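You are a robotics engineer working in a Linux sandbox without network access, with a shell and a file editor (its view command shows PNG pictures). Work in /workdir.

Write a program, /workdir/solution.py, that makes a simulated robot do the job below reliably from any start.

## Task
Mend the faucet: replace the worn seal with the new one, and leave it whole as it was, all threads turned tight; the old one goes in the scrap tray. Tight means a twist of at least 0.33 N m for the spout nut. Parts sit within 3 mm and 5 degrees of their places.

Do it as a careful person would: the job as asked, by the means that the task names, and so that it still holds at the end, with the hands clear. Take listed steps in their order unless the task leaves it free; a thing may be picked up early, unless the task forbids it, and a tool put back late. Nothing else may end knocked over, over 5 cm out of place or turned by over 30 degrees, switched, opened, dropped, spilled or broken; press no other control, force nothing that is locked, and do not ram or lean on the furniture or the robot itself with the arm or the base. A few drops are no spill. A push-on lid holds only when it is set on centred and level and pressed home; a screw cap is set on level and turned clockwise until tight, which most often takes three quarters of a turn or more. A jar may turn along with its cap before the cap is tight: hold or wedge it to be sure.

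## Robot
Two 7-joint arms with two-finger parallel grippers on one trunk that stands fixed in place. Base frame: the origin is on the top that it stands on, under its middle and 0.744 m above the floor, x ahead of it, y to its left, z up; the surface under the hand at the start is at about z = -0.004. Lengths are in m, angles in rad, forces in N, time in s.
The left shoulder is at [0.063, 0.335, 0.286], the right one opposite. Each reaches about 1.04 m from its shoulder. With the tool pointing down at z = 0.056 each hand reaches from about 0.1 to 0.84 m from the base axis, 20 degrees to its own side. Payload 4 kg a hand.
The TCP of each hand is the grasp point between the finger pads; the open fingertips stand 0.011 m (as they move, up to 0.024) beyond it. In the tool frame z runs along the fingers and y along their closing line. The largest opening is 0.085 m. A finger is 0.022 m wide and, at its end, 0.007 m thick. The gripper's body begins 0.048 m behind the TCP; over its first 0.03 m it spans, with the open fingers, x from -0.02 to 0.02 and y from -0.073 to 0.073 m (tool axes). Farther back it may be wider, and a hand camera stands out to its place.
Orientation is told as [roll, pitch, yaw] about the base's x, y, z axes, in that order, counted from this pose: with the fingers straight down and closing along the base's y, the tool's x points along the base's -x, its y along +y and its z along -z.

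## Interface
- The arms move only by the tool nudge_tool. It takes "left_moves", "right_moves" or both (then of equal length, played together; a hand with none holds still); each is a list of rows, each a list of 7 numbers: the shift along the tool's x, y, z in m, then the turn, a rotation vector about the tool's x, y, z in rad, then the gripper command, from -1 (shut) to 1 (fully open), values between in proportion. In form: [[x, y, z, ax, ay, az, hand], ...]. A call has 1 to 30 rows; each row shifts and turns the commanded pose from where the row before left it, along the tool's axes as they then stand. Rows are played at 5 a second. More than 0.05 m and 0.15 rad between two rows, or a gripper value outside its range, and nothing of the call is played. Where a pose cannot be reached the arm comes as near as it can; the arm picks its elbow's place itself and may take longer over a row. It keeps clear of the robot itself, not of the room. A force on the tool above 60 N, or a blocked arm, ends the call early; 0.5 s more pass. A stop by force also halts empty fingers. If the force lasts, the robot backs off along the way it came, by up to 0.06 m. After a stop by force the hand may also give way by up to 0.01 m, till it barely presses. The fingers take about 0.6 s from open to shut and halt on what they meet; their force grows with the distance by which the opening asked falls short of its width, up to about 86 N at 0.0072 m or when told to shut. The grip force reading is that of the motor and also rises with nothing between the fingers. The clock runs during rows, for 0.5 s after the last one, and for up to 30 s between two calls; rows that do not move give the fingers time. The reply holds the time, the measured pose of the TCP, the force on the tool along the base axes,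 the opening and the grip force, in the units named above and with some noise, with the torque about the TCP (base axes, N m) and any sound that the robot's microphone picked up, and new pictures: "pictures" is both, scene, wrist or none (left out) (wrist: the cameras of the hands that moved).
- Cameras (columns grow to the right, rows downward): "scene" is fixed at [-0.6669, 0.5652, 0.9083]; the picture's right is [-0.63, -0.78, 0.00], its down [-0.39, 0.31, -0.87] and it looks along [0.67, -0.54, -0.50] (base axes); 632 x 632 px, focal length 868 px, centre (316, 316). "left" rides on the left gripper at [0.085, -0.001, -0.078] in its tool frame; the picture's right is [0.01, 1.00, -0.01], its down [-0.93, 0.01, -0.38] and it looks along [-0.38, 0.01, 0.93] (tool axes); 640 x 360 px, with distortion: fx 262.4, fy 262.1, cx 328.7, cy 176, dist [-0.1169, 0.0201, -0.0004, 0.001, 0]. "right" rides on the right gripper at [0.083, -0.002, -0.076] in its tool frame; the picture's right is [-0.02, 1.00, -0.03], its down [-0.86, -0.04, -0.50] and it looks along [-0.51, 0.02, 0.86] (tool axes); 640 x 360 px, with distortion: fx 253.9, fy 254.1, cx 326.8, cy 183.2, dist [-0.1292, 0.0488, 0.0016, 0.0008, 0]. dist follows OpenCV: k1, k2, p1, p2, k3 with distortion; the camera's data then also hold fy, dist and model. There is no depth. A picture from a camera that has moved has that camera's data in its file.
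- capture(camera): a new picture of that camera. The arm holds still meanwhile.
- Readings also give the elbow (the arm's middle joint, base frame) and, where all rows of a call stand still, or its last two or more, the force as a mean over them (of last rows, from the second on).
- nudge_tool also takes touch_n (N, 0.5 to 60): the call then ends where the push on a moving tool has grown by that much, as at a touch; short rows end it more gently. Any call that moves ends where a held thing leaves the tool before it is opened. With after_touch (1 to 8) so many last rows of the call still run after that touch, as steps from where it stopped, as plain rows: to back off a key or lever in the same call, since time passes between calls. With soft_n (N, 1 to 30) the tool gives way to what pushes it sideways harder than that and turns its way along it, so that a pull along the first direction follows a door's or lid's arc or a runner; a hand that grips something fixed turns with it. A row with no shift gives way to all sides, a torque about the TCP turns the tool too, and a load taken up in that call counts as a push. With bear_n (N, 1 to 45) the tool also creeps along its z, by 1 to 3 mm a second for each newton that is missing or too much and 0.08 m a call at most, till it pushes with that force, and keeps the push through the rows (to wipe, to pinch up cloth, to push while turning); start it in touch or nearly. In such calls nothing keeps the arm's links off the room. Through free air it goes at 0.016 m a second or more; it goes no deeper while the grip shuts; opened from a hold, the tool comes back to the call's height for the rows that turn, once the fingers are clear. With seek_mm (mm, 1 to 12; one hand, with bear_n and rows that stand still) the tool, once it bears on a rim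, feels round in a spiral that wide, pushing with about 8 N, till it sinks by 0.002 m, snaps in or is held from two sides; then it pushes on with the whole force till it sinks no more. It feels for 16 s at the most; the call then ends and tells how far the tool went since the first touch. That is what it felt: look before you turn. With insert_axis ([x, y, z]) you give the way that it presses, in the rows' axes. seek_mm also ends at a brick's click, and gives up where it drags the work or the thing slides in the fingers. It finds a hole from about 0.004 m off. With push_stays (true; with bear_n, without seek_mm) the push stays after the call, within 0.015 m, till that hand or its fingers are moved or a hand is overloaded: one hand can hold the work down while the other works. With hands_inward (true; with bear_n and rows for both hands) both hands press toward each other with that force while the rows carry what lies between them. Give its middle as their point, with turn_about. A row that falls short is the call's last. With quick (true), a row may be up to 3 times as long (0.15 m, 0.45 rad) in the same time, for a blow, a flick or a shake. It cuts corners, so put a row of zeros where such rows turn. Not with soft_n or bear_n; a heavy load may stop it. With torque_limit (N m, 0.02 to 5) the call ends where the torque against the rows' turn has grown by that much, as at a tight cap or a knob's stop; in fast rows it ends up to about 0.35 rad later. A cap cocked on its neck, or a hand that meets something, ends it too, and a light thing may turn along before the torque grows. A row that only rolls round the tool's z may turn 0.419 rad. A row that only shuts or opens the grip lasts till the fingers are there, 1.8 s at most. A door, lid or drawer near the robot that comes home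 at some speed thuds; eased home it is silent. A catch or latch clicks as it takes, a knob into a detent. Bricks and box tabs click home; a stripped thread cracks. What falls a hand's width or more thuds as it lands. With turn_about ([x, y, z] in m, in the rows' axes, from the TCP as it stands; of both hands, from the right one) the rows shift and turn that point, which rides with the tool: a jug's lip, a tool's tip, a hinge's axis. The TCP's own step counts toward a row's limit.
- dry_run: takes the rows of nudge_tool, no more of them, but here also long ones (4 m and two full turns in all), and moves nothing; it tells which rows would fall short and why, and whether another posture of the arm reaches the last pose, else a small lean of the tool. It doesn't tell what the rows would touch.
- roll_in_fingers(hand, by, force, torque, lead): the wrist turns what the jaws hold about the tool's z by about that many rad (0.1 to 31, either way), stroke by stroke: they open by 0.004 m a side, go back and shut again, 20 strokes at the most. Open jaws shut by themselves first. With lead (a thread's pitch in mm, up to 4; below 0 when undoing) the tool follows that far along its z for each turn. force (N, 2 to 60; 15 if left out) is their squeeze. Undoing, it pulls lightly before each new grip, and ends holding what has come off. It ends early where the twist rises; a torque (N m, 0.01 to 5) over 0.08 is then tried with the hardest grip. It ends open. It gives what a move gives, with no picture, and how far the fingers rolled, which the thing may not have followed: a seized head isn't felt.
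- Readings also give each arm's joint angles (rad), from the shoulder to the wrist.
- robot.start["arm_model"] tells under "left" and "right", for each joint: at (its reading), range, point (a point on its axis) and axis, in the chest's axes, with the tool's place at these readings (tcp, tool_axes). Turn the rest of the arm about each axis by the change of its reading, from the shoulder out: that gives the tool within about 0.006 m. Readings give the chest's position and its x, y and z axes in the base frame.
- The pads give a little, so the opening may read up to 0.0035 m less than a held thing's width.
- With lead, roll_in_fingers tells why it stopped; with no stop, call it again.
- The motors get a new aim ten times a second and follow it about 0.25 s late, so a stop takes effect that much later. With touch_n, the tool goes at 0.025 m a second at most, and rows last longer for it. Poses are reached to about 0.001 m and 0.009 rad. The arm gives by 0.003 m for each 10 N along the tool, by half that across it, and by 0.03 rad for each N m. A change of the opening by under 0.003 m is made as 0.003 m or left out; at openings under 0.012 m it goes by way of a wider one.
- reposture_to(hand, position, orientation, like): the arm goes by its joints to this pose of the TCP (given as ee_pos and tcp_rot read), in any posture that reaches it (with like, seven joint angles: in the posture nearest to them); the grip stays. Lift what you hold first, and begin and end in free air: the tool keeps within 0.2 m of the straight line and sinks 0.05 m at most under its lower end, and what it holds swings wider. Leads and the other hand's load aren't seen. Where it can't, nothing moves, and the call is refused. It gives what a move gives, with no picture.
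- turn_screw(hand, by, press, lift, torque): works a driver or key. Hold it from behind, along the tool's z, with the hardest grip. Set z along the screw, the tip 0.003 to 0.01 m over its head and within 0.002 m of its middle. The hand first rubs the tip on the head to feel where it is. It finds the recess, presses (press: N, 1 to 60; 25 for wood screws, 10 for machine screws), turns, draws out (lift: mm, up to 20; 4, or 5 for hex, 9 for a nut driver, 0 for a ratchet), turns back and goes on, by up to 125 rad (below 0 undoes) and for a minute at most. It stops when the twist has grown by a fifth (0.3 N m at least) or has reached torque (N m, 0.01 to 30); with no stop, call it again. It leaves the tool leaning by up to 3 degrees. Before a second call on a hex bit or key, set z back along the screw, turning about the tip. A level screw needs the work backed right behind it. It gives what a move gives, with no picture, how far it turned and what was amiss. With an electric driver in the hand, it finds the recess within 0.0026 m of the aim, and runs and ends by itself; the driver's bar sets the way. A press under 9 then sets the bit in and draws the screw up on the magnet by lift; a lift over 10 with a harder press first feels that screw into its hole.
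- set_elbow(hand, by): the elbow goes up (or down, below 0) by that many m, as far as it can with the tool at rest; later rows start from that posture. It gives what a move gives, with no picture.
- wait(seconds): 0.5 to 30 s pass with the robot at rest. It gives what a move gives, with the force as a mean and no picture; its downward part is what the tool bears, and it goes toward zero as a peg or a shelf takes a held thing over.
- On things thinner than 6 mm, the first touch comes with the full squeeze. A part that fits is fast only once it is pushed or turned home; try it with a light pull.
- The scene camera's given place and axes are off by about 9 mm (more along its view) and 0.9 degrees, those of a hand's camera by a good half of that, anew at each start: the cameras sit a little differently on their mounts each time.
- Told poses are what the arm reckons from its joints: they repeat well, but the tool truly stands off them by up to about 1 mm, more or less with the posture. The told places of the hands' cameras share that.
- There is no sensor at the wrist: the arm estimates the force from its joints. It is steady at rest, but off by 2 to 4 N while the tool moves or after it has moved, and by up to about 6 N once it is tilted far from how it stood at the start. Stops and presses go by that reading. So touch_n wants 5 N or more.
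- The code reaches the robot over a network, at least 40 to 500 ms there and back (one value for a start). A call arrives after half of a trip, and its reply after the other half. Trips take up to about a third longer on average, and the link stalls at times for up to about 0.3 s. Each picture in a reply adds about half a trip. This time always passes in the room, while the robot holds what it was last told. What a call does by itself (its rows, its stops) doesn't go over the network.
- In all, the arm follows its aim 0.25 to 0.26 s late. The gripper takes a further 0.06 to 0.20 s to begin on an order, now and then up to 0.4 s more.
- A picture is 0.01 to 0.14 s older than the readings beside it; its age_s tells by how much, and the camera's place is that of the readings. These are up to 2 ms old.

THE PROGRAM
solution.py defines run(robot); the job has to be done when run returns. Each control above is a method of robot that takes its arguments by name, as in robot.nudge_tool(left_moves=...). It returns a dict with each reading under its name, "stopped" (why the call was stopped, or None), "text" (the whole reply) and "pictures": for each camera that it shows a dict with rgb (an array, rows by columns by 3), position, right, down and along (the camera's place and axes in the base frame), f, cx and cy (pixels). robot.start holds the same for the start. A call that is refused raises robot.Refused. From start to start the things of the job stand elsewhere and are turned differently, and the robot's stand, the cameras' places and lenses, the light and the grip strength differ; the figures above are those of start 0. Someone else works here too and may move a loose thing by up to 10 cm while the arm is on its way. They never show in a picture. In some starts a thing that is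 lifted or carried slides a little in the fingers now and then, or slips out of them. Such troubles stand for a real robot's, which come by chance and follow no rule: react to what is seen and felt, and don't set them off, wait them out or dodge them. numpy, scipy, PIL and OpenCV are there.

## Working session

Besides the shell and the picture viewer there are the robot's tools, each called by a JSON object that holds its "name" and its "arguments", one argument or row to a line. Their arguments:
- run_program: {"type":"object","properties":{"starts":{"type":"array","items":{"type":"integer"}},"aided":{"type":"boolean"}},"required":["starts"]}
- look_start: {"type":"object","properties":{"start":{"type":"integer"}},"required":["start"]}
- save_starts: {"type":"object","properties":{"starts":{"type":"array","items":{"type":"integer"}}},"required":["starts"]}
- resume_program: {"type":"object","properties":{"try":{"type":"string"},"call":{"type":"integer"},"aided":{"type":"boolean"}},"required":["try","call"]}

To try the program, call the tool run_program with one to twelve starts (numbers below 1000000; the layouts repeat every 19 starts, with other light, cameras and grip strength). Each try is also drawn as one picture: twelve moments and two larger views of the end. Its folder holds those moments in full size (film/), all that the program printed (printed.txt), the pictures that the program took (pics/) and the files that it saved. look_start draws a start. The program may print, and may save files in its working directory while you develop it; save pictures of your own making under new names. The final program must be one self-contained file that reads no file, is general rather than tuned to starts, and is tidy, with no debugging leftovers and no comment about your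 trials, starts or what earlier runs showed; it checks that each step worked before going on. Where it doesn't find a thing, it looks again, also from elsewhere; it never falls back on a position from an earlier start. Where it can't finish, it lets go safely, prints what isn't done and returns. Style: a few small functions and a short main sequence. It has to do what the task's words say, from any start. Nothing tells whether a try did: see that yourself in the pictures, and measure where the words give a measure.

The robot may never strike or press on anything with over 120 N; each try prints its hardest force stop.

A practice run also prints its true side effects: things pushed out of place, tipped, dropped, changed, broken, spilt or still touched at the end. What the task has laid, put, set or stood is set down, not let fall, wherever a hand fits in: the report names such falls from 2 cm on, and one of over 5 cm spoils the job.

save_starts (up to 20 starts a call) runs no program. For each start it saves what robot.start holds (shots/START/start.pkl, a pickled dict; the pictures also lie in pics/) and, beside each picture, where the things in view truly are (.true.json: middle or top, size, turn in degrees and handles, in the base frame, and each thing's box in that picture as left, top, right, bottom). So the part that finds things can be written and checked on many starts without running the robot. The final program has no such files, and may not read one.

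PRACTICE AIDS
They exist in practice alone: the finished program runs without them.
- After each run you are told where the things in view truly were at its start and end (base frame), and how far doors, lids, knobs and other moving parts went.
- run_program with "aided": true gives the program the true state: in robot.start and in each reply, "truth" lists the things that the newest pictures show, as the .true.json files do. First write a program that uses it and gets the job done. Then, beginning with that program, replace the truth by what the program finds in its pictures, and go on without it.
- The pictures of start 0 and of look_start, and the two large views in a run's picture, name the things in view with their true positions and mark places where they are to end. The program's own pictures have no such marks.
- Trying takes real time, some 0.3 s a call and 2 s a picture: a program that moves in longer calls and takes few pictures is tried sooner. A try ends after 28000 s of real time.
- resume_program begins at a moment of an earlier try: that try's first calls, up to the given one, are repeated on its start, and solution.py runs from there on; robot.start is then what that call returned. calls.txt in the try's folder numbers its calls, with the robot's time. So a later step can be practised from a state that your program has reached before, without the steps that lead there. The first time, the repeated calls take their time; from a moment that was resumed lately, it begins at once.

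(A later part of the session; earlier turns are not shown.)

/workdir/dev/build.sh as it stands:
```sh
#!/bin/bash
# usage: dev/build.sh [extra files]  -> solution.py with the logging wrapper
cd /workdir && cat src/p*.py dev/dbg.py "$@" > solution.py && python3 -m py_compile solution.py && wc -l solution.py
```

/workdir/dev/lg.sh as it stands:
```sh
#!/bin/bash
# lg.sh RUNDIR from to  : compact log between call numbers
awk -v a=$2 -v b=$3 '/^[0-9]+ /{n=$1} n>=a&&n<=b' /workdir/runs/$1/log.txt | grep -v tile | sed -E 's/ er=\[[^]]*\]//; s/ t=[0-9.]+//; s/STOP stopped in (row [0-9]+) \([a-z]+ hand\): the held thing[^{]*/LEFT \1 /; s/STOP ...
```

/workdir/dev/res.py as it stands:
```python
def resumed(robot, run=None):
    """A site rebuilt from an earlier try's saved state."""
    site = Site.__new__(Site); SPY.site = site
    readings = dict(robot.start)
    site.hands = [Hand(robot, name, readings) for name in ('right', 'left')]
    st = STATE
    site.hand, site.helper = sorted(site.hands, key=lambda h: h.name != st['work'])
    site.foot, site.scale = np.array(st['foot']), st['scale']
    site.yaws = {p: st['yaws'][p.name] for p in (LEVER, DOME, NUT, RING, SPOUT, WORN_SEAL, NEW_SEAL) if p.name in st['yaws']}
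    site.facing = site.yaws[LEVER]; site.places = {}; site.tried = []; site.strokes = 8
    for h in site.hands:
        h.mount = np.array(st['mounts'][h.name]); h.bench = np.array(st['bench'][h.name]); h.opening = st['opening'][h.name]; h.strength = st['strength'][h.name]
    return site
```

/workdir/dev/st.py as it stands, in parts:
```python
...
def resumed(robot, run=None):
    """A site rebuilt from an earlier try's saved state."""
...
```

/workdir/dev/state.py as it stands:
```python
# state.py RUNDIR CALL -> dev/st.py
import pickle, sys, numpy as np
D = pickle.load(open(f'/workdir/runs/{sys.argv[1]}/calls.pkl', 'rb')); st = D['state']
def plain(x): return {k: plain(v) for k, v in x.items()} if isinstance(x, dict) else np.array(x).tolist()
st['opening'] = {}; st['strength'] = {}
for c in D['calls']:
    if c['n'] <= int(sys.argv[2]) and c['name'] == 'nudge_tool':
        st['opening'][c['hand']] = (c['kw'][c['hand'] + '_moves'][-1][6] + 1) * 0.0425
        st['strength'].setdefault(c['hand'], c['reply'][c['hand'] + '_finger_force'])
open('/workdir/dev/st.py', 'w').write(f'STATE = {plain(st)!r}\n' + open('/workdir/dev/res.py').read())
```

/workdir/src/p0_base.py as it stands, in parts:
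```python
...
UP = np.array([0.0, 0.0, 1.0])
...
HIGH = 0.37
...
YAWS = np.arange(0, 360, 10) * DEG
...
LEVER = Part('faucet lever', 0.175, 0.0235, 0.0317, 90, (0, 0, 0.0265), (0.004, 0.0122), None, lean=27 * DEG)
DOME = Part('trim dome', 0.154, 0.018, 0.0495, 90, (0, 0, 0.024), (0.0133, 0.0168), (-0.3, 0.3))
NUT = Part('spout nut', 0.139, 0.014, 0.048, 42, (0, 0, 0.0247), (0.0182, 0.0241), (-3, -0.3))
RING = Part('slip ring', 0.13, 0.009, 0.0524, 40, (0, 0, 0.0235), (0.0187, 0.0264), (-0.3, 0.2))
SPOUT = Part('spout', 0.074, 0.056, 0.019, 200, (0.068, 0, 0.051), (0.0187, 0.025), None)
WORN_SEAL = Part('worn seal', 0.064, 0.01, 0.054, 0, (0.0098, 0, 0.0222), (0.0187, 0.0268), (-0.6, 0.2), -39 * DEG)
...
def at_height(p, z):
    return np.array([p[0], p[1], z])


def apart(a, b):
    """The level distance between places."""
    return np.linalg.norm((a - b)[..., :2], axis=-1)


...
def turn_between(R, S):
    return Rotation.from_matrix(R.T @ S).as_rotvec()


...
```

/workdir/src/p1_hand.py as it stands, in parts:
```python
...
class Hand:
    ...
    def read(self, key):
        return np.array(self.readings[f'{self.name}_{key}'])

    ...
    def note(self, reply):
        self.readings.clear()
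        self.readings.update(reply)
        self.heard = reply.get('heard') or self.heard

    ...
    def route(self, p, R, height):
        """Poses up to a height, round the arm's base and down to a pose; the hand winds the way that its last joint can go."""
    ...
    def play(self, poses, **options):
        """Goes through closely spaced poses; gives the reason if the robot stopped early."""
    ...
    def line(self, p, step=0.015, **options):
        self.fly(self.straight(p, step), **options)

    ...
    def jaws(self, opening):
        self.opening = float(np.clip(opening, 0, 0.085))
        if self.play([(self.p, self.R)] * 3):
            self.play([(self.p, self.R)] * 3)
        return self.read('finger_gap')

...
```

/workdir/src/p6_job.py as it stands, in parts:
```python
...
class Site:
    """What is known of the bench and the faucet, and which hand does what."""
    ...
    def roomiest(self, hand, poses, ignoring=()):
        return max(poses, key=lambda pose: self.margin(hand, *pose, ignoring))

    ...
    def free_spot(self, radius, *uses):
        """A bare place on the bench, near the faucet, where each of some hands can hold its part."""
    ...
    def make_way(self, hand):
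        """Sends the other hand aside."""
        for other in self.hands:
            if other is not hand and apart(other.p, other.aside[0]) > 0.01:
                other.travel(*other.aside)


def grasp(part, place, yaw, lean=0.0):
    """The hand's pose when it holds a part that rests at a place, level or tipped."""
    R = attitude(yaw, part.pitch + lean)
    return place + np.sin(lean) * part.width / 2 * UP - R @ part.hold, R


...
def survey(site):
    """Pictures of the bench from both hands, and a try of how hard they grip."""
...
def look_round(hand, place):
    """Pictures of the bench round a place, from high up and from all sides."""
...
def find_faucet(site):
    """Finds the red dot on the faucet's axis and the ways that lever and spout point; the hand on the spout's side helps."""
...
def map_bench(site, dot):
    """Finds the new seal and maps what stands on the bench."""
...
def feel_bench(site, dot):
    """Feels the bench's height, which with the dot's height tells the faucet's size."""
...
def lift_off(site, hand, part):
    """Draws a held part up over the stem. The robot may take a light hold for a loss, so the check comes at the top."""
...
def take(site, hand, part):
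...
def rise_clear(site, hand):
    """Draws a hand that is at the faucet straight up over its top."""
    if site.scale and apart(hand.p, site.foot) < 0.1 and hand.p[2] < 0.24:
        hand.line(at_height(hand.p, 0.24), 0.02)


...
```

```bash
cd /workdir
dev/lg.sh 034_start123 58 96 250; dev/lg.sh 034_start131 60 100 250
```

```text
58 make_way/travel:lever r p=[361.4 -479.9 449.2] a=[90 10 0] e=[1.4 0.1 -0.8] F=[-1 -0 -1] Tz=0.10 g=20.0/20 ff=0 q=[-0.5 0 -0.2 1.4 0.2 1.7 -1.2]
59 pull_off/over_faucet/travel:lever l p=[308.5 188.6 384.7] a=[48 -0 0] e=[-1 -0.2 0.1] F=[-1 -0 -1] Tz=-0.13 g=20.0/20 ff=0.1 q=[0.3 -0.1 -0.2 1.7 -0 1.5 1.8]
60 pull_off/over_faucet/travel:lever l p=[273.9 149.9 249.2] a=[-2 0 0] e=[-0.9 0.2 -0.2] F=[-1 -1 -0] Tz=0.03 g=20.0/20 ff=0.1 q=[0.4 0 -0.3 2 0 1.1 2.5]
61 pull_off/straddle/jaws:lever l p=[274 149.9 249.3] a=[-2 0 0] e=[-0.5 0.2 -0.0] F=[-1 -1 -0] Tz=0.03 g=48.8/48.4 ff=0.1
62 pull_off/straddle/line:lever l p=[274.7 149.8 220.9] a=[-2 0 0] e=[-0 0.2 -0.9] F=[-1 -2 -0] Tz=0.00 g=48.8/48.4 ff=0
63 pull_off/straddle/sink:lever l p=[274.8 150 191.7] a=[-2 0 0] e=[0.1 0.3 -0.2] F=[-2 -0 -0] Tz=0.05 g=48.8/48.4 ff=0.1
64 pull_off/grip/jaws:lever l p=[274.8 149.9 191.9] a=[-2 0 0] e=[0.1 0.2 0.0] F=[-2 -1 0] Tz=0.07 g=30.4/8.6 ff=31.5
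65 pull_off/lift_off/line:lever l p=[274.9 149.8 215.5] a=[-2 0 0] e=[0.2 0.1 -0.4] F=[-2 0 -1] Tz=-0.04 g=8.0/8.6 ff=0 LEFT row 6 {'heard': 'pop'} * spout [294 218 106] yaw 73 tilt 1 * slip ring [274 150 127] yaw -92 tilt 1 * spout nut [275 150 139]
66 pull_off/lift_off/line:lever l p=[274.9 149.7 220.8] a=[-2 0 0] e=[0.2 0 0.2] F=[-1 0 -1] Tz=-0.06 g=8.0/8.6 ff=0.2 * faucet lever [370 25 18] yaw 126 tilt 1 * scrap tray [296 20 11] yaw -2 tilt 0
67 pull_off/lift_off/line:lever l p=[274.9 149.7 220.5] a=[-2 0 0] e=[0.2 0 -0.2] F=[-0 0 -1] Tz=-0.06 g=8.0/8.6 ff=0.1
68 pull_off/lift_off/grip/jaws:lever l p=[274.9 149.7 220.6] a=[-2 0 0] e=[0.2 0 -0.0] F=[-0 0 -1] Tz=-0.06 g=8.0/8.6 ff=0
 ASTRAY faucet lever the faucet lever is not in the fingers
69 recover/recover/let_go/jaws:lever l p=[274.9 149.7 220.5] a=[-2 0 0] e=[0.2 0 -0.1] F=[-1 0 -1] Tz=-0.05 g=48.3/48.4 ff=0.1
70 recover/recover/let_go/line:lever l p=[274.5 150.1 230.3] a=[-2 0 0] e=[-0.3 0.4 -0.3] F=[-1 -0 -1] Tz=-0.08 g=48.3/48.4 ff=0.1
71 recover/recover/rise_clear/line:lever l p=[274.4 150.2 240.8] a=[-2 0 0] e=[-0.3 0.4 0.8] F=[-2 0 -1] Tz=-0.09 g=48.3/48.4 ff=0.1
72 pull_off/over_faucet/travel:lever l p=[274.1 149.6 249.2] a=[-2 0 0] e=[-0.6 -0 -0.3] F=[-1 -1 -1] Tz=0.13 g=48.3/48.4 ff=0.2 q=[0.4 0 -0.3 2 0 1.1 2.5]
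73 pull_off/straddle/jaws:lever l p=[274.3 149.7 249.5] a=[-2 0 0] e=[-0.2 0.1 0.1] F=[-1 -1 -1] Tz=0.14 g=48.3/48.4 ff=0.1
74 pull_off/straddle/line:lever l p=[275.1 149.8 221.4] a=[-2 0 0] e=[0.4 0.2 -0.5] F=[-0 -1 -1] Tz=-0.04 g=48.3/48.4 ff=0.1
75 pull_off/straddle/sink:lever l p=[275.3 149.6 191.6] a=[-2 0 0] e=[0.5 -0.1 -0.2] F=[-0 -1 -1] Tz=-0.09 g=48.3/48.4 ff=0
76 pull_off/grip/jaws:lever l p=[275.3 149.6 191.6] a=[-2 0 0] e=[0.5 -0.1 -0.2] F=[-0 -1 -1] Tz=-0.09 g=9.1/8.6 ff=0
 ASTRAY faucet lever the faucet lever is not in the fingers
77 recover/recover/let_go/jaws:lever l p=[275.3 149.6 191.5] a=[-2 0 0] e=[0.5 -0.1 -0.3] F=[-0 -1 -0] Tz=-0.09 g=49.3/48.4 ff=0
78 recover/recover/let_go/line:lever l p=[275.2 149.5 201.8] a=[-2 0 0] e=[0.4 -0.2 -0.0] F=[-1 0 -0] Tz=-0.05 g=49.3/48.4 ff=0.1
79 recover/recover/rise_clear/line:lever l p=[275 149.5 240.7] a=[-2 0 0] e=[0 -0.1 0.7] F=[1 -1 -0] Tz=-0.03 g=49.3/48.4 ff=0
80 recover/recover/search/look_round/travel:lever l p=[354.3 156.4 370.1] a=[-165 -0 -0] e=[-0.2 -0.1 0.1] F=[-1 -1 -1] Tz=0.02 g=49.3/48.4 ff=0 q=[0.3 0.1 -0.2 1.6 0 1.5 -0.8]
81 recover/recover/search/look_round/travel:lever l p=[354.2 156.4 370.1] a=[-166 -0 0] e=[-0.3 -0.1 0.1] F=[-1 -1 -1] Tz=0.02 g=49.3/48.4 ff=0.1 q=[0.3 0.1 -0.2 1.6 0 1.5 -0.8]
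82 recover/recover/search/look_round/look:lever pic 24
83 recover/recover/search/look_round/travel:lever l p=[356.8 185.9 369.5] a=[-71 -0 0] e=[-0.1 -0.2 -0.5] F=[-0 -1 -0] Tz=0.03 g=49.3/48.4 ff=0 q=[0.3 0 -0.1 1.6 0 1.5 -2.4]
84 recover/recover/search/look_round/look:lever pic 25
85 recover/recover/search/look_round/travel:lever l p=[281.8 85.3 369.4] a=[57 0 -0] e=[0.6 0.2 -0.6] F=[-1 0 -1] Tz=0.04 g=49.3/48.4 ff=0 q=[0.4 0.1 -0.4 1.6 0 1.5 1.3]
86 recover/recover/search/look_round/travel:lever l p=[253.4 62.2 369.9] a=[-9 -0 -0] e=[0.4 -0.2 -0.1] F=[-1 0 -1] Tz=-0.04 g=49.3/48.4 ff=0.1 q=[0.4 0.1 -0.5 1.6 0 1.5 2.3]
87 recover/recover/search/look_round/look:lever pic 26
88 recover/recover/search/look_round/travel:lever l p=[281.3 69.8 370.3] a=[85 0 0] e=[-0.4 -0.1 0.3] F=[-1 -1 -1] Tz=0.05 g=49.3/48.4 ff=0.1 q=[0.5 0.1 -0.4 1.6 0 1.5 0.8]
89 recover/recover/search/look_round/look:lever pic 27
 sighted faucet lever 4 [401.8 53.1 -2.6] 228.2 err [6.9 0.2]
90 lay_out/make_way/travel:lever l p=[359.5 480.3 450.1] a=[-90 10 -0] e=[-0.5 0.3 0.1] F=[-2 -1 -1] Tz=0.03 g=49.3/48.4 ff=0.1 q=[-0.1 0 0.2 1.4 0.2 1.7 -1.2]
91 lay_out/pick_up/jaws:lever r p=[361.5 -479.5 449.2] a=[90 10 0] e=[1.1 0.5 -0.6] F=[-1 -0 -1] Tz=0.09 g=85.1/85 ff=0.2
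 roomiest [395 45 29] [-132 18 0] margin -1.016 ease -0.02
92 lay_out/pick_up/hover/descend/travel:lever r p=[338.1 -16.7 334.8] a=[-131 2 -0] e=[-1.1 0.4 -0.1] F=[-2 1 -2] Tz=0.14 g=85.1/85 ff=0 q=[0.3 0.3 -0.8 1.5 0.2 1.4 -0.2]
93 lay_out/pick_up/hover/descend/travel:lever r p=[394.5 46.6 89.5] a=[-131 18 -0] e=[-0.4 1.3 0.4] F=[-0 0 -2] Tz=-0.08 g=85.1/85 ff=0.1 q=[0.5 0.6 -0.4 1.9 0.7 0.4 -0.7]
94 lay_out/pick_up/sight/look:lever pic 28
state {'foot': array([ 0.275, 0.15 , -0.003]), 'scale': np.float64(0.9596083698333194), 'yaws': {'faucet lever': np.float64(6.257005368399671), 'spout': np.float64(1.2871803233458181)}, 'mounts': {'right': array([-0.005, -0.005, -0.002, 0.01 , 0.009,


60 pull_off/straddle/jaws:lever l p=[328.4 131.4 239.1] a=[-3 -0 0] e=[-0.8 -0.3 0.0] F=[2 1 -1] Tz=-0.05 g=48.0/47.7 ff=0.1
61 pull_off/straddle/line:lever l p=[329.1 132.4 212.7] a=[-3 0 0] e=[-0.4 0.5 -0.2] F=[-1 0 2] Tz=-0.07 g=48.0/47.7 ff=0.1
62 pull_off/straddle/sink:lever l p=[329.4 131.3 182.9] a=[-3 -0 0] e=[0 -0.7 0.1] F=[1 -0 1] Tz=-0.08 g=48.0/47.7 ff=0
63 pull_off/grip/jaws:lever l p=[329.4 131.8 182.8] a=[-3 0 0] e=[0 -0.2 -0.0] F=[1 2 2] Tz=-0.05 g=29.5/19.3 ff=86
64 pull_off/lift_off/line:lever l p=[329.3 131.9 206.9] a=[-3 -0 0] e=[-0.1 -0.1 0.1] F=[0 2 -1] Tz=-0.26 g=18.7/19.3 ff=0.6 LEFT row 6 {'heard': 'pop'} * spout [350 198 98] yaw 72 tilt 1 * slip ring [329 133 119] yaw -93 tilt 1 * faucet lever [430 1
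65 pull_off/lift_off/line:lever l p=[329.2 132.1 211.1] a=[-3 -0 0] e=[-0.2 0 0.1] F=[1 1 -2] Tz=-0.32 g=18.7/19.3 ff=0 * faucet lever [441 157 3] yaw -179 tilt 27
66 pull_off/lift_off/line:lever l p=[329.2 132.2 211.1] a=[-3 -0 0] e=[-0.1 0.1 0.2] F=[1 1 -2] Tz=-0.33 g=18.7/19.3 ff=0.1
67 pull_off/lift_off/grip/jaws:lever l p=[329.2 132.2 211.1] a=[-3 -0 0] e=[-0.1 0.1 0.1] F=[1 1 -2] Tz=-0.32 g=18.7/19.3 ff=0
 ASTRAY faucet lever the faucet lever is not in the fingers
68 recover/recover/let_go/jaws:lever l p=[329.2 132.2 211.1] a=[-3 -0 0] e=[-0.1 0.1 0.1] F=[1 1 -2] Tz=-0.33 g=48.0/47.7 ff=0
69 recover/recover/let_go/line:lever l p=[329.3 132 220.8] a=[-3 -0 0] e=[0 -0.1 -0.2] F=[-0 0 -1] Tz=-0.32 g=48.0/47.7 ff=0.1
70 recover/recover/rise_clear/line:lever l p=[329.2 131.8 240.7] a=[-3 -0 0] e=[-0 -0.2 0.7] F=[-0 2 0] Tz=-0.27 g=48.0/47.7 ff=0
71 pull_off/over_faucet/travel:lever l p=[329.3 131.8 238.5] a=[-3 0 0] e=[-0.2 -0.1 -0.5] F=[1 0 0] Tz=-0.11 g=48.0/47.7 ff=0.1 q=[-0.2 0.3 -1 1.9 0.3 1.1 2.2]
72 pull_off/straddle/jaws:lever l p=[329.4 131.8 238.8] a=[-3 -0 0] e=[-0 -0 -0.1] F=[1 0 1] Tz=-0.11 g=48.0/47.7 ff=0.1
73 pull_off/straddle/line:lever l p=[329.2 132.2 212.5] a=[-3 0 0] e=[-0.3 0.4 -0.4] F=[1 1 0] Tz=0.16 g=48.0/47.7 ff=0.1
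74 pull_off/straddle/sink:lever l p=[329.7 131.9 182.6] a=[-3 0 0] e=[0.3 -0.1 -0.3] F=[0 -0 1] Tz=0.04 g=48.0/47.7 ff=0.1
75 pull_off/grip/jaws:lever l p=[329.6 131.8 183.0] a=[-3 0 0] e=[0.2 -0.2 0.1] F=[0 -0 2] Tz=0.08 g=18.7/19.3 ff=0.2
 ASTRAY faucet lever the faucet lever is not in the fingers
76 recover/recover/let_go/jaws:lever l p=[329.6 131.8 183.0] a=[-3 0 0] e=[0.2 -0.2 0.1] F=[0 -0 2] Tz=0.09 g=48.0/47.7 ff=0.1
77 recover/recover/let_go/line:lever l p=[329.5 132.5 193.2] a=[-3 -0 0] e=[0.1 0.5 0.3] F=[-0 2 -2] Tz=-0.28 g=48.0/47.7 ff=0.1
78 recover/recover/rise_clear/line:lever l p=[329.9 132.1 240.4] a=[-3 -0 0] e=[0.5 0 0.4] F=[-0 0 1] Tz=-0.33 g=48.0/47.7 ff=0
79 recover/recover/search/look_round/travel:lever l p=[408.7 143.7 369.9] a=[-163 -0 -0] e=[0.1 -0.2 -0.1] F=[1 0 -0] Tz=-0.19 g=48.0/47.7 ff=0.1 q=[0.1 0.2 -0.4 1.4 0.1 1.5 -0.9]
80 recover/recover/search/look_round/travel:lever l p=[408.5 143.6 369.9] a=[-163 0 0] e=[-0.1 -0.3 -0.1] F=[1 0 0] Tz=-0.19 g=48.0/47.7 ff=0 q=[0.1 0.2 -0.4 1.4 0.1 1.5 -0.9]
81 recover/recover/search/look_round/look:lever pic 24
82 recover/recover/search/look_round/travel:lever l p=[359.9 191.5 370.1] a=[-70 0 -0] e=[0.4 0 0.1] F=[2 -0 -0] Tz=-0.13 g=48.0/47.7 ff=0.3 q=[0.2 0.1 -0.2 1.6 0 1.5 -2.4]
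83 recover/recover/search/look_round/look:lever pic 25
84 recover/recover/search/look_round/travel:lever l p=[302.5 105.9 369.8] a=[62 0 0] e=[-0 -0.3 -0.2] F=[2 1 0] Tz=-0.09 g=48.0/47.7 ff=0.3 q=[0.2 0.1 -0.5 1.6 0 1.5 1.3]
85 recover/recover/search/look_round/travel:lever l p=[281.8 85.4 369.9] a=[-3 0 0] e=[0.2 0 -0.1] F=[2 2 0] Tz=-0.13 g=48.0/47.7 ff=0 q=[0.2 0.1 -0.6 1.6 0 1.5 2.3]
86 recover/recover/search/look_round/look:lever pic 26
87 recover/recover/search/look_round/travel:lever l p=[341.6 52.5 369.9] a=[90 -0 0] e=[0.1 -0.3 -0.1] F=[0 3 0] Tz=-0.16 g=48.0/47.7 ff=0.1 q=[0.4 0.2 -0.5 1.4 0.1 1.5 0.7]
88 recover/recover/search/look_round/look:lever pic 27
 sighted faucet lever 4 [441.2 193.5 -7.6] 271.5 err [1.2 -0.0]
89 pick_up/jaws:lever l p=[341.6 52.5 369.9] a=[90 -0 0] e=[0 -0.2 -0.0] F=[0 3 0] Tz=-0.15 g=84.8/85 ff=0.1
 roomiest [442 181 23] [-88 27 0] margin -0.027 ease 0.26
90 pick_up/hover/descend/travel:lever l p=[444.1 73.4 306.5] a=[-88 6 -0] e=[-0.3 0.3 0.3] F=[2 1 0] Tz=0.00 g=84.8/85 ff=0.1 q=[0.7 0.4 0.1 1.3 0 1.5 -2.2]
91 pick_up/hover/descend/travel:lever l p=[441.7 181.2 82.8] a=[-88 27 0] e=[0.1 -0.3 -0.4] F=[-1 3 -0] Tz=-0.16 g=84.8/85 ff=0 q=[0.8 0.7 0.2 1.7 0.3 1 -2.4]
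92 pick_up/sight/look:lever pic 28
 sighted faucet lever 1 [440.4 193.5 -7.6] 270.8 err [-0.2 -0.0]
93 pick_up/travel:lever l p=[440.3 181.7 63.0] a=[-89 27 0] e=[-0.2 0.2 -0.3] F=[1 2 1] Tz=0.24 g=84.8/85 ff=0.1 q=[0.8 0.8 0.2 1.7 0.3 0.9 -2.4]
94 pick_up/straddle/jaws:lever l p=[440.3 181.7 63.1] a=[-89 27 0] e=[-0.1 0.2 -0.1] F=[1 2 1] Tz=0.25 g=50.0/49.7 ff=0.1
95 pick_up/straddle/line:lever l p=[439.7 181.6 52.6] a=[-89 27 -0] e=[-0.9 0.2 -0.7] F=[1 0 2] Tz=0.17 g=50.0/49.7 ff=0.1
96 pick_up/straddle/sink:lever l p=[441.4 180.9 32.2] a=[-89 27 0] e=[1.1 -0.6 9.0] F=[2 1 2] Tz=-0.01 g=50.0/49.7 ff=0 TOUCH
97 pick_up/straddle/sink:lever l p=[441.4 180.9 32.2] a=[-89 27 -0] e=[1.1 -0.6 9.0] F=[3 2 1] Tz=0.10 g=50.0/49.7 ff=0.1 TOUCH
98 pick_up/straddle/sink:lever l p=[441.4 180.9 32.2] a=[-89 27 0] e=[1.1 -0.6 9.0] F=[3 1 1] Tz=0.05 g=50.0/49.7 ff=0.1 TOUCH
 ASTRAY faucet lever the faucet lever is not between the fingers
99 recover/recover/let_go/jaws:lever l p=[440.5 180.9 32.7] a=[-89 27 0] e=[0.2 -0.6 0.5] F=[1 1 2] Tz=-0.04 g=46.7/47.7 ff=0
100 recover/recover/let_go/line:lever l p=[440 181.5 42.1] a=[-89 27 0] e=[-0.3 0 -0.1] F=[1 1 0] Tz=-0.16 g=46.7/47.7 ff=0
```

```bash
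cd /workdir && dev/lg.sh 034_start122 188 207 330; dev/lg.sh 034_start119 202 210 330; dev/lg.sh 034_start125 246 262 250; python3 dev/events.py 034
```

```text
188 scrap/look:worn pic 24 * spout [360 479 433] yaw -90 tilt 12 in l [-4.3 -0.3 15.0] * worn seal [472 -115 95] yaw 151 tilt 15 in r [6.6 0.2 20.6]
189 scrap/line:worn r p=[472.5 -117.6 66.3] a=[-12 -25 -0] e=[-0.1 0.3 0.3] F=[1 1 1] Tz=-0.23 g=41.6/43.1 ff=6.4 * spout [360 479 434] yaw -90 tilt 12 in l [-4.1 -0.3 14.0] * worn seal [475 -118 46] yaw 151 tilt 15 in r [6.2 0.2 19.5]
190 scrap/sink:worn r p=[473 -117.1 24.1] a=[-12 -25 0] e=[0.5 0.7 2.1] F=[0 1 4] Tz=-0.18 g=42.0/43.1 ff=7 * worn seal [476 -118 3] yaw 152 tilt 4 in r [6.2 -0.3 20.4]
191 scrap/sink:worn r p=[472.2 -117.2 24.1] a=[-12 -25 0] e=[-0.3 0.6 0.0] F=[2 2 1] Tz=-0.21 g=41.6/43.1 ff=6.3 * spout [360 479 433] yaw -90 tilt 12 in l [-4.3 -0.3 15.0] * worn seal [475 -118 4] yaw 152 tilt 4 in r [5.9 -0.2 19.4]
192 scrap/let_go/jaws:worn r p=[472.4 -117.4 24.1] a=[-12 -25 0] e=[-0.1 0.4 0.0] F=[2 1 0] Tz=-0.21 g=58.3/58.1 ff=0 * worn seal [473 -118 1] yaw 153 tilt 0 in r [9.2 -0.5 21.2]
193 scrap/let_go/line:worn r p=[472.6 -117.4 84.8] a=[-12 -25 -0] e=[0 0.4 0.7] F=[1 1 3] Tz=-0.40 g=58.3/58.1 ff=0.1
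194 scrap/look:worn pic 25
195 pick_up/jaws:seal r p=[472.5 -117.7 84.4] a=[-12 -25 0] e=[-0.1 -0 0.1] F=[1 1 3] Tz=-0.39 g=85.1/85 ff=0
 roomiest [290 -298 16] [160 -39 0] margin 0.075 ease 0.48
196 pick_up/hover/descend/travel:seal r p=[432.8 -206.9 368.8] a=[72 -0 0] e=[-40.5 158 -1.2] F=[2 -0 1] Tz=-0.09 g=85.1/85 ff=0.1 q=[-0.4 1 -2.1 1.4 1 2.1 3.1] {'right hand out of reach, approached as far as the arm can': 'row 20 (row 20: joint 6, 7 at its end (1 is at the shoulder); short by 0.013 m and 0.122 rad)'} * spout [3
197 give_up/jaws r p=[432.6 -206.5 369.2] a=[72 -0 -0] e=[-0.2 0.4 0.4] F=[2 0 1] Tz=-0.10 g=85.1/85 ff=0 * spout [360 479 433] yaw -90 tilt 12 in l [-4.3 -0.3 15.0]
198 give_up/travel r p=[398.9 -364.1 424.1] a=[-156 0 0] e=[-0 0.3 0.8] F=[2 1 0] Tz=-0.40 g=85.1/85 ff=0.1 q=[-1 0.2 -1.1 1.4 0.2 1.7 0.4]
199 give_up/travel r p=[359.1 -480.1 451.1] a=[90 10 -0] e=[-0.9 -0.1 1.1] F=[0 0 1] Tz=-0.35 g=85.1/85 ff=0.1 q=[-1 0 -0.7 1.4 0.2 1.7 -1.3] * spout [360 479 434] yaw -90 tilt 12 in l [-4.1 -0.3 14.0]
 roomiest [460 288 43] [90 0 0] margin 0.057 ease 0.37
200 give_up/lay_aside/descend/travel:spout l p=[459.9 288.6 222.7] a=[90 -0 0] e=[-0.1 0.6 -1.4] F=[1 -2 -1] Tz=0.16 g=18.5/0 ff=44.1 q=[0 0.3 -0.1 1.8 0 1.1 1.4] * spout [460 292 205] yaw 90 tilt 6 in l [-3.4 -0.1 17.7]
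201 give_up/lay_aside/descend/travel:spout l p=[459 288.3 76.7] a=[90 -0 0] e=[-1 0.3 -1.5] F=[1 -2 0] Tz=0.08 g=18.5/0 ff=43.3 q=[0.1 0.6 -0.1 2 0.1 0.6 1.4] * spout [459 291 58] yaw 90 tilt 6 in l [-2.7 -0 18.7]
202 give_up/lay_aside/sink:spout l p=[459.7 288.7 43.8] a=[90 0 0] e=[-0 0.6 7.5] F=[2 -1 -1] Tz=0.04 g=18.5/0 ff=43.4 TOUCH * spout [460 291 25] yaw 90 tilt 6 in l [-2.4 -0.3 18.8]
203 give_up/lay_aside/let_go/jaws:spout l p=[459.8 288.7 43.8] a=[90 0 0] e=[0.1 0.6 0.0] F=[2 -0 0] Tz=0.06 g=31.2/30.7 ff=0.1 * spout [460 293 22] yaw 90 tilt 10 in l [-4.4 -0.2 21.8]
204 give_up/lay_aside/let_go/line:spout l p=[459.3 288.4 104.0] a=[90 0 -0] e=[-0.4 0.3 0.2] F=[1 -0 0] Tz=-0.31 g=31.2/30.7 ff=0.1
205 give_up/jaws l p=[459.3 288.4 103.7] a=[90 0 0] e=[-0.3 0.2 -0.2] F=[1 -0 -0] Tz=-0.31 g=43.1/43.2 ff=0.2
206 give_up/travel l p=[360 426.7 449.3] a=[-90 -0 -0] e=[-0 0.5 -0.7] F=[2 -1 1] Tz=-0.06 g=43.1/43.2 ff=0.1 q=[-0.1 0 0.3 1.4 -0 1.7 -1.2]
207 give_up/travel l p=[361.3 480.4 450.4] a=[-90 10 0] e=[1.3 0.4 0.4] F=[2 -0 0] Tz=0.01 g=43.1/43.2 ff=0.2 q=[-0.1 0 0.2 1.4 0.2 1.7 -1.2]
state {'foot': array([ 0.341, 0.054, -0.008]), 'scale': np.float64(0.9842063637356955), 'yaws': {'faucet lever': np.float64(0.23125612588924865), 'spout': np.float64(1.557706357404939), 'trim dome': np.float64(0.0), 'spout nut': np.float64(1.6731036745627335), 'slip ring': np.float64(-0.6981317007977322), 'worn seal': np.float64


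202 make_way/travel:spout r p=[413.6 -244.9 424.8] a=[171 -0 -0] e=[-1 -0.7 -0.2] F=[0 -0 -0] Tz=-0.05 g=42.9/42.7 ff=0.2 q=[0.2 0.1 -0 1.4 -0 1.7 -0.4]
203 make_way/travel:spout r p=[359 -479.9 450.3] a=[90 10 0] e=[-1 0.1 0.3] F=[1 0 -1] Tz=-0.16 g=42.9/42.7 ff=0.1 q=[-0 0 0.3 1.4 0.2 1.7 -1.2]
204 fit_spout/over_faucet/travel:spout l p=[365.3 275.8 404.9] a=[164 0 0] e=[41.1 102.3 139.0] F=[1 0 -1] Tz=0.01 g=0.0/0 ff=64.4 q=[0.1 -0 -0 1.6 0 1.6 0.1] LEFT row 17 {'heard': 'thud'} * spout [319 344 21] yaw 176 tilt 122
 ASTRAY spout stopped in row 17 (left hand): the held thing left the tool; the commanded pose is now the measured one
205 recover/recover/let_go/jaws:spout l p=[365.2 275.6 404.9] a=[164 0 0] e=[-0.1 -0.2 0.0] F=[0 0 -1] Tz=-0.02 g=35.9/36.1 ff=0 * spout [312 334 9] yaw 172 tilt 90
206 recover/recover/let_go/line:spout l p=[365.4 275.7 415.4] a=[164 0 0] e=[0.1 -0.1 0.5] F=[1 -1 -1] Tz=-0.14 g=35.9/36.1 ff=0.3
207 give_up/jaws l p=[365.4 275.7 415.1] a=[164 0 0] e=[0.1 -0.1 0.1] F=[1 -1 -1] Tz=-0.13 g=48.1/47.9 ff=0.1
208 give_up/travel l p=[360.3 480.1 450.6] a=[-90 10 -0] e=[0.3 0.1 0.6] F=[1 -0 0] Tz=0.06 g=48.1/47.9 ff=0.1 q=[-0.1 0 0.2 1.4 0.2 1.7 -1.2]
209 give_up/jaws r p=[358.9 -479.6 450.3] a=[90 10 0] e=[-0.8 0.4 0.2] F=[1 0 -1] Tz=-0.16 g=54.8/54.9 ff=0
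210 give_up/travel r p=[359 -479.9 450.4] a=[90 10 0] e=[-1 0.1 0.4] F=[2 0 1] Tz=-0.03 g=54.8/54.9 ff=0 q=[-0 0 0.3 1.4 0.2 1.7 -1.2]
state {'foot': array([ 0.319, 0.106, -0.009]), 'scale': np.float64(0.952123703551843), 'yaws': {'faucet lever': np.float64(0.17453292519943295), 'spout': np.float64(1.4966198335851375), 'trim dome': np.float64(0.0), 'spout nut': np.float64(1.7673486328440307), 'slip ring': np.float64(-1.2217304763960304), 'worn seal': np.float64


246 pick_up/hover/descend/travel:ring r p=[198.5 58.7 73.9] a=[-110 -0 0] e=[-1.5 -1.3 -1.1] F=[-1 -1 0] Tz=0.12 g=85.1/85 ff=0 q=[0.8 0.7 -0.6 1.9 0.5 0.7 -0.5]
247 pick_up/sight/look:ring pic 31
 sighted slip ring 1 [200.5 61.5 -8.5] 0 err [-0.5 0.5]
248 pick_up/travel:ring r p=[199.5 60.4 53.8] a=[-110 -0 0] e=[-1 -1.1 -1.2] F=[-2 -2 1] Tz=0.11 g=85.1/85 ff=0 q=[0.9 0.7 -0.5 1.9 0.6 0.7 -0.5]
249 pick_up/straddle/jaws:ring r p=[199.5 60.4 53.9] a=[-110 -0 0] e=[-0.7 -0.8 -0.7] F=[-2 -2 1] Tz=0.10 g=70.4/70.1 ff=0
250 pick_up/straddle/line:ring r p=[199.9 60.9 44.4] a=[-110 -0 0] e=[-0.6 -0.6 -0.6] F=[-1 -1 1] Tz=0.08 g=70.4/70.1 ff=0 * slip ring [154 10 -4] yaw -121 tilt 0
251 pick_up/straddle/sink:ring r p=[199.3 61.2 14.3] a=[-110 -0 0] e=[-1 -0.1 -0.7] F=[-0 0 1] Tz=-0.01 g=70.4/70.1 ff=0.1
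252 pick_up/grip/jaws:ring r p=[199.4 61 14.4] a=[-110 -0 0] e=[-0.9 -0.3 -0.6] F=[-0 0 1] Tz=-0.01 g=40.3/40.4 ff=0
 ASTRAY slip ring the slip ring is not in the fingers
253 recover/recover/let_go/jaws:ring r p=[199.4 61 14.4] a=[-110 -0 0] e=[-0.9 -0.3 -0.6] F=[-0 0 1] Tz=-0.02 g=68.4/68.1 ff=0
254 recover/recover/let_go/line:ring r p=[199.8 60.8 24.6] a=[-110 -0 0] e=[-0.5 -0.5 -0.4] F=[0 -1 -1] Tz=-0.03 g=68.4/68.1 ff=0
255 recover/recover/search/look_round/travel:ring r p=[231.9 113.9 370.0] a=[-66 0 0] e=[-0.6 0.4 -0.0] F=[-1 -2 0] Tz=-0.07 g=68.4/68.1 ff=0.1 q=[0.7 0.5 -0.9 1.1 0.4 1.6 0.5]
256 recover/recover/search/look_round/look:ring pic 32
257 recover/recover/search/look_round/travel:ring r p=[191.9 9 369.7] a=[24 -0 -0] e=[0 -0 -0.3] F=[-1 1 -0] Tz=0.15 g=68.4/68.1 ff=0.2 q=[0.2 0.5 -1.5 1.5 0.5 1.6 1.8]
258 recover/recover/search/look_round/look:ring pic 33
259 recover/recover/search/look_round/travel:ring r p=[227 -7.1 369.9] a=[155 -0 0] e=[-0.3 -0.2 -0.1] F=[-2 -0 -1] Tz=0.06 g=68.4/68.1 ff=0 q=[0.6 0.2 -0.6 1.5 0.1 1.5 -1.6]
260 recover/recover/search/look_round/travel:ring r p=[233.8 -11 370.1] a=[107 -0 0] e=[-0.9 -0.1 0.1] F=[-1 -0 0] Tz=0.15 g=68.4/68.1 ff=0 q=[0.7 0.1 -0.5 1.5 0.1 1.5 -2.4]
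261 recover/recover/search/look_round/look:ring pic 34
262 recover/recover/search/look_round/travel:ring r p=[272.7 95.6 369.9] a=[-162 -0 -0] e=[-0.2 -0 -0.1] F=[-1 -2 0] Tz=0.09 g=68.4/68.1 ff=0.1 q=[0.7 0.5 -0.8 1.1 0.4 1.6 -1.1]

034_start115 225 slid seal [-1  0 -4] yaw1 tilt6 sink | 420 seek
034_start116 63 slid lever [-1  1 12] yaw0 tilt1 line | 213 slid seal [-2  0 -4] yaw-1 tilt7 sink
034_start117 84 slid dome [ 0  0 -4] yaw-1 tilt0 travel | 156 slid ring [-2  0 -2] yaw-4 tilt1 travel | 200 slid seal [ 3 -1  4] yaw3 tilt25 travel | 391 slid dome [ 0  0 -5] yaw-0 tilt0 travel
034_start119 151 slid spout [ 4 -1  0] yaw-0 tilt7 travel | 204 LEFT er_faucet/travel:spout | 205 MOVED spout [ -7 -10 -12] yaw-4 er/recover/let_go/jaws:spout dist 0.40
034_start121 78 slid dome [ 0  0 -7] yaw-0 tilt0 line | 201 slid seal [-1  0  2] yaw2 tilt6 sink
034_start122 67 slid lever [-1  1  2] yaw1 tilt30 travel | 68 slid lever [ 1  1 -2] yaw0 tilt26 sink | 200 slid spout [1 0 4] yaw-0 tilt6 travel
034_start123 65 LEFT ff/lift_off/line:lever | 66 MOVED faucet lever [  1 -66 -22] yaw162 pull_off/lift_off/line:lever dist 0.26
034_start124 225 slid seal [ 1  1 -2] yaw6 tilt0 sink | 402 LEFT press_on/sink:dome
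034_start125 70 slid lever [ 2  1 -4] yaw0 tilt21 sink | 250 MOVED slip ring [-47 -51   0] yaw1 pick_up/straddle/line:ring dist 0.08
034_start127 220 slid spout [ 1 -2  1] yaw-1 tilt2 travel | 389 seek
034_start130 
034_start131 64 LEFT ff/lift_off/line:lever | 65 MOVED faucet lever [11 -1 -8] yaw-4 pull_off/lift_off/line:lever dist 0.24
```

```bash
cd /workdir && grep -A4 -E "^64 " runs/034_start131/log.txt | cut -c1-260; grep -A7 -E "^65 " runs/034_start123/log.txt | cut -c1-260;  dev/lg.sh 034_start116 62 66 300
cat > dev/e18.py <<'EOF'
def experiment(robot):
    site = resumed(robot); h = site.hands[1]
    start = h.p
    for k in range(1, 8):
        with suppress(Astray):
            h.line(start + k * 0.0035 * UP)
    lift_off(site, h, LEVER)
EOF
python3 dev/state.py 034_start131 63; dev/build.sh dev/st.py dev/e18.py
```

```text
64 t=181.3 pull_off/lift_off/line:lever l p=[329.3 131.9 206.9] a=[-3 -0 0] e=[-0.1 -0.1 0.1] er=[1 -2 3] F=[0 2 -1] Tz=-0.26 g=18.7/19.3 ff=0.6  STOP stopped in row 6 (left hand): the held thing left the tool; the commanded pose is now the measured one {'hear
        * spout [350 198 98] yaw 72.0 tilt 1
        * slip ring [329 133 119] yaw -93.0 tilt 1
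        * faucet lever [430 158 11] yaw -175.0 tilt 21
        * leaflet [591 -106 134] yaw -91.0 tilt 0
65 t=173.9 pull_off/lift_off/line:lever l p=[274.9 149.8 215.5] a=[-2 0 0] e=[0.2 0.1 -0.4] er=[2 2 -2] F=[-2 0 -1] Tz=-0.04 g=8.0/8.6 ff=0.0  STOP stopped in row 6 (left hand): the held thing left the tool; the commanded pose is now the measured one {'heard':
        * spout [294 218 106] yaw 73.0 tilt 1
        * slip ring [274 150 127] yaw -92.0 tilt 1
        * spout nut [275 150 139] yaw 75.0 tilt 0
        * faucet lever [369 91 40] yaw -36.0 tilt 111
        * worn seal [275 150 65] yaw -91.0 tilt 0
        * leaflet [541 74 134] yaw -91.0 tilt 0
66 t=174.8 pull_off/lift_off/line:lever l p=[274.9 149.7 220.8] a=[-2 0 0] e=[0.2 0.0 0.2] er=[-0 -2 0] F=[-1 0 -1] Tz=-0.06 g=8.0/8.6 ff=0.2   

62 pull_off/grip/jaws:lever r p=[300 -13.6 193.6] a=[-5 0 0] e=[0.2 -0.1 -0.1] F=[0 0 2] Tz=0.04 g=31.2/9.4 ff=39.7
63 pull_off/lift_off/line:lever r p=[300.3 -13.2 224.3] a=[-5 0 0] e=[0.5 0.3 6.6] F=[-0 -1 -1] Tz=-0.01 g=30.8/9.4 ff=39.6 {'heard': 'pop'} * faucet lever [334 -16 206] yaw -95 tilt 1 in r [-33.8 0.2 18.3]
64 pull_off/lift_off/line:lever r p=[300.2 -13.3 225.3] a=[-5 0 0] e=[0.4 0.2 2.0] F=[1 -0 -2] Tz=-0.03 g=30.8/9.4 ff=40.3 * faucet lever [334 -16 207] yaw -95 tilt 1 in r [-33.9 0.3 18.3]
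65 pull_off/lift_off/line:lever r p=[300.1 -13.3 224.6] a=[-5 0 0] e=[0.3 0.1 1.3] F=[1 -2 -1] Tz=-0.06 g=30.8/9.4 ff=40.1 * faucet lever [334 -16 206] yaw -95 tilt 1 in r [-34 0.3 18.6]
66 pull_off/lift_off/grip/jaws:lever r p=[300 -13.3 224.5] a=[-5 0 0] e=[0.1 0.1 0.8] F=[1 -1 -1] Tz=-0.05 g=30.8/9.4 ff=40.1
 roomiest [399 264 26] [160 27 0] margin 0.037 ease 0.24

1297 solution.py
```

{"name": "resume_program", "arguments": {
  "try": "034_start131",
  "call": 63,
  "aided": true
}}

```text
start 131: the program ran to its end; ended at 192 s after 11 calls; force stops 0; side effects: faucet lever is still touched; picture: runs/035_start131/film.png
truly, at the start (base frame, m): spout middle [0.35, 0.198, 0.098], turned 73.0 degrees; slip ring middle [0.329, 0.133, 0.119], turned -92.0 degrees; spout nut middle [0.329, 0.132, 0.13], turned 85.0 degrees; trim dome middle [0.329, 0.132, 0.146], turned -92.0 degrees; faucet lever middle [0.361, 0.131, 0.175], turned -92.0 degrees; worn seal middle [0.329, 0.132, 0.058], turned -92.0 degrees; scrap tray top [0.397, -0.105, -0.003], turned -83.0 degrees; leaflet middle [0.589, -0.105, 0.134], turned -90.0 degrees; laundry detergent middle [0.639, 0.302, 0.136], turned -180.0 degrees; scrap tray middle [0.397, -0.105, 0.006], turned -83.0 degrees
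truly, at the end (base frame, m): new seal middle [0.142, 0.001, -0.003], turned 43.0 degrees; spout middle [0.35, 0.198, 0.098], turned 73.0 degrees; slip ring middle [0.329, 0.133, 0.119], turned -92.0 degrees; spout nut middle [0.329, 0.132, 0.13], turned 85.0 degrees; trim dome middle [0.329, 0.132, 0.146], turned -92.0 degrees; faucet lever middle [0.36, 0.134, 0.19], turned -87.0 degrees; worn seal middle [0.329, 0.132, 0.058], turned -92.0 degrees; scrap tray top [0.397, -0.105, -0.003], turned -83.0 degrees; scrap tray middle [0.397, -0.105, 0.006], turned -83.0 degrees; leaflet middle [0.589, -0.105, 0.134], turned -90.0 degrees; laundry detergent middle [0.639, 0.302, 0.136], turned -180.0 degrees; yellow triangle tile middle [0.259, 0.512, -0.001], turned 123.0 degrees
t=192.1 lever 15/5d dome 0 nut 0 ring 0 spout 0/0d
```

```bash
cd /workdir && dev/lg.sh 035_start131 1 20 300; for r in runs/034_*; do echo -n "$r "; grep -m1 -A8 -E "pull_off/lift_off/line:lever" $r/log.txt | grep -E "line:lever|faucet lever" | head -2 | sed -E 's/.*(g=[^ ]* ff=[^ ]*).*/\1/; s/.*tilt/tilt/' | tr '\n' ' '; echo; done
```

```text
1 line l p=[329.4 131.8 182.8] a=[-3 0 0] e=[0 0 -3.5] F=[2 -1 -8] Tz=-0.03 g=29.5/19.3 ff=86.2
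2 line l p=[329.4 131.8 182.8] a=[-3 0 0] e=[0 0 -6.9] F=[4 -3 -22] Tz=-0.02 g=29.5/19.3 ff=86.3
3 line l p=[330 132 196.8] a=[-3 -0 0] e=[0.6 0.2 3.5] F=[-1 4 -0] Tz=-0.16 g=29.5/19.3 ff=0.3 {'heard': 'pop'} * faucet lever [363 132 182] yaw -91 tilt 11 in l [-32.9 1.5 14.9]
4 line l p=[329.6 131.8 198.9] a=[-3 -0 0] e=[0.2 -0 2.1] F=[3 3 -1] Tz=-0.24 g=29.3/19.3 ff=80.7 * faucet lever [360 134 178] yaw -87 tilt 1 in l [-30.2 3.6 21.1]
5 line l p=[329.4 131.6 201.6] a=[-3 -0 0] e=[-0 -0.2 1.3] F=[1 2 -0] Tz=-0.34 g=29.3/19.3 ff=80.7 * faucet lever [360 134 181] yaw -87 tilt 2 in l [-30.4 3.8 20.7]
6 line l p=[329.6 131.8 204.7] a=[-3 -0 0] e=[0.2 -0 0.9] F=[-0 3 -0] Tz=-0.26 g=29.3/19.3 ff=80 * faucet lever [360 134 184] yaw -87 tilt 2 in l [-30.2 3.5 20.8]
7 line l p=[328.9 132.1 208.5] a=[-3 -0 0] e=[-0.5 0.3 1.2] F=[3 2 -0] Tz=-0.20 g=29.3/19.3 ff=80.6 * faucet lever [360 134 188] yaw -87 tilt 2 in l [-30.9 3.3 20.6]
8 lift_off/line:lever l p=[329.3 131.9 232.0] a=[-3 0 0] e=[0.1 -0 0.3] F=[2 1 -2] Tz=-0.33 g=29.3/19.3 ff=81 * faucet lever [360 134 211] yaw -87 tilt 2 in l [-30.6 3.4 21.0]
9 lift_off/line:lever l p=[329.3 131.8 210.9] a=[-3 0 0] e=[0 -0.1 -0.1] F=[0 -0 -0] Tz=0.05 g=29.3/19.3 ff=81.3 * faucet lever [360 134 190] yaw -87 tilt 2 in l [-30.6 3.6 20.9]
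10 lift_off/line:lever l p=[329.5 131.7 211.3] a=[-3 0 0] e=[0.2 -0.2 0.4] F=[0 -0 -0] Tz=0.07 g=29.3/19.3 ff=80.7
11 lift_off/grip/jaws:lever l p=[329.4 131.7 211.3] a=[-3 0 0] e=[0.1 -0.1 0.3] F=[0 -0 -0] Tz=0.06 g=29.3/19.3 ff=79.9
state {'foot': array([ 0.329, 0.132, -0.008]), 'scale': 0.9368494846465596, 'yaws': {'faucet lever': 6.2351887527497425, 'spout': 1.2740903539558606}, 'mounts': {'right': array([-0.004, 0.002, 0.006, -0. , -0.005, -0.004]), 'left': array([ 0.004, -0.002, -0.004, 0.003, 0.001, -0. ])}, 'bench': {'rig

runs/034_start115 g=29.9/19.0 ff=94.5 tilt 0 in l [-33.0 0.3 7.1] 
runs/034_start116 g=30.8/9.4 ff=39.6 tilt 1 in r [-33.8 0.2 18.3] 
runs/034_start117 g=30.7/15.8 ff=65.0 tilt 0 in l [-32.3 -0.0 6.0] 
runs/034_start119 g=30.0/18.4 ff=88.3 tilt 0 in l [-30.8 1.1 7.5] 
runs/034_start121 g=31.2/14.5 ff=57.3 tilt 0 in r [-32.6 0.1 7.8] 
runs/034_start122 g=30.8/9.4 ff=43.7 tilt 0 in l [-32.0 0.0 7.9] 
runs/034_start123 g=8.0/8.6 ff=0.0 tilt 111 
runs/034_start124 g=29.9/12.4 ff=57.1 tilt 0 in r [-31.5 0.7 8.6] 
runs/034_start125 g=30.4/8.4 ff=30.6 tilt 0 in l [-32.9 1.0 7.9] 
runs/034_start127 g=30.4/14.0 ff=65.2 tilt 0 in l [-31.6 -1.5 7.4] 
runs/034_start130 g=31.2/18.3 ff=74.4 tilt 0 in r [-34.4 0.1 7.4] 
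runs/034_start131 g=18.7/19.3 ff=0.6 tilt 21 
```

```bash
cd /workdir
cat > dev/e19.py <<'EOF'
def experiment(robot):
    site = Site(robot); rng = np.random.default_rng()
    survey(site); dot = find_faucet(site); map_bench(site, dot); feel_bench(site, dot)
    hand, helper = site.hand, site.helper
    nearer = min(site.hands, key=lambda arm: apart(arm.shoulder, dot))
    def raw(h, poses, opens, **k):
        rows = []
        for (p, R), o in zip(poses, opens):
            rows.append([*(h.R.T @ (p - h.p)), *turn_between(h.R, R), o / 0.0425 - 1]); h.p, h.R = p, R
        h.opening = opens[-1]
        h.note(robot.nudge_tool(**{h.name + '_moves': np.round(rows, 4).tolist()}, **k)); h.load = None
    def flick(site, h, part):
        g = float(h.read('finger_gap')) + 0.004
        h.line(h.p - 0.008 * UP)
        p = h.p + [*rng.normal(0, 0.004, 2), 0.025]
        raw(h, [(h.p, h.R), (p, h.R), (p + 0.01 * UP, h.R)] + [(p + 0.01 * UP, h.R)] * 6, [g] * 9)
    def midway(site, h, part):
        g = float(h.read('finger_gap')) + (0.005 if part.force else 0.02)
        if part is SPOUT: poses = h.route(*h.aside, HIGH)
        else:
            spot = site.free_spot(0.04, (h, part))
            poses = h.route(*site.roomiest(h, [grasp(part, spot + 0.035 * UP, yaw, part.lean) for yaw in YAWS]), HIGH)
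        k = rng.integers(3, len(poses) - 4)
        if k > 20: h.play(poses[:k - 20]); poses = poses[k - 20:]; k = 20
        raw(h, poses[:k + 3] + [poses[k + 2]] * 6, [h.opening] * k + [g] * 9)
    out = []
    for h, part, how in (nearer, LEVER, flick), (nearer, DOME, midway), (hand, NUT, midway), (hand, RING, midway), (helper, SPOUT, midway), (hand, WORN_SEAL, midway):
        site.make_way(h); take(site, h, part); how(site, h, part); at = h.p
        rise_clear(site, h); h.jaws(0.02)
        look_round(h, site.foot if how is flick else at_height(at, 0))
        t = SPY.T[part.name]; c = np.array(t['centre'])
        out.append(f"{part.name.split()[-1]} z{at[2]*1e3:.0f} d{apart(c, at)*1e3:.0f} h{(c[2]-site.foot[2])*1e3:.0f} t{t['tilt']}")
    print(' | '.join(out))
EOF
dev/build.sh dev/e19.py
```

```text
1309 solution.py
```

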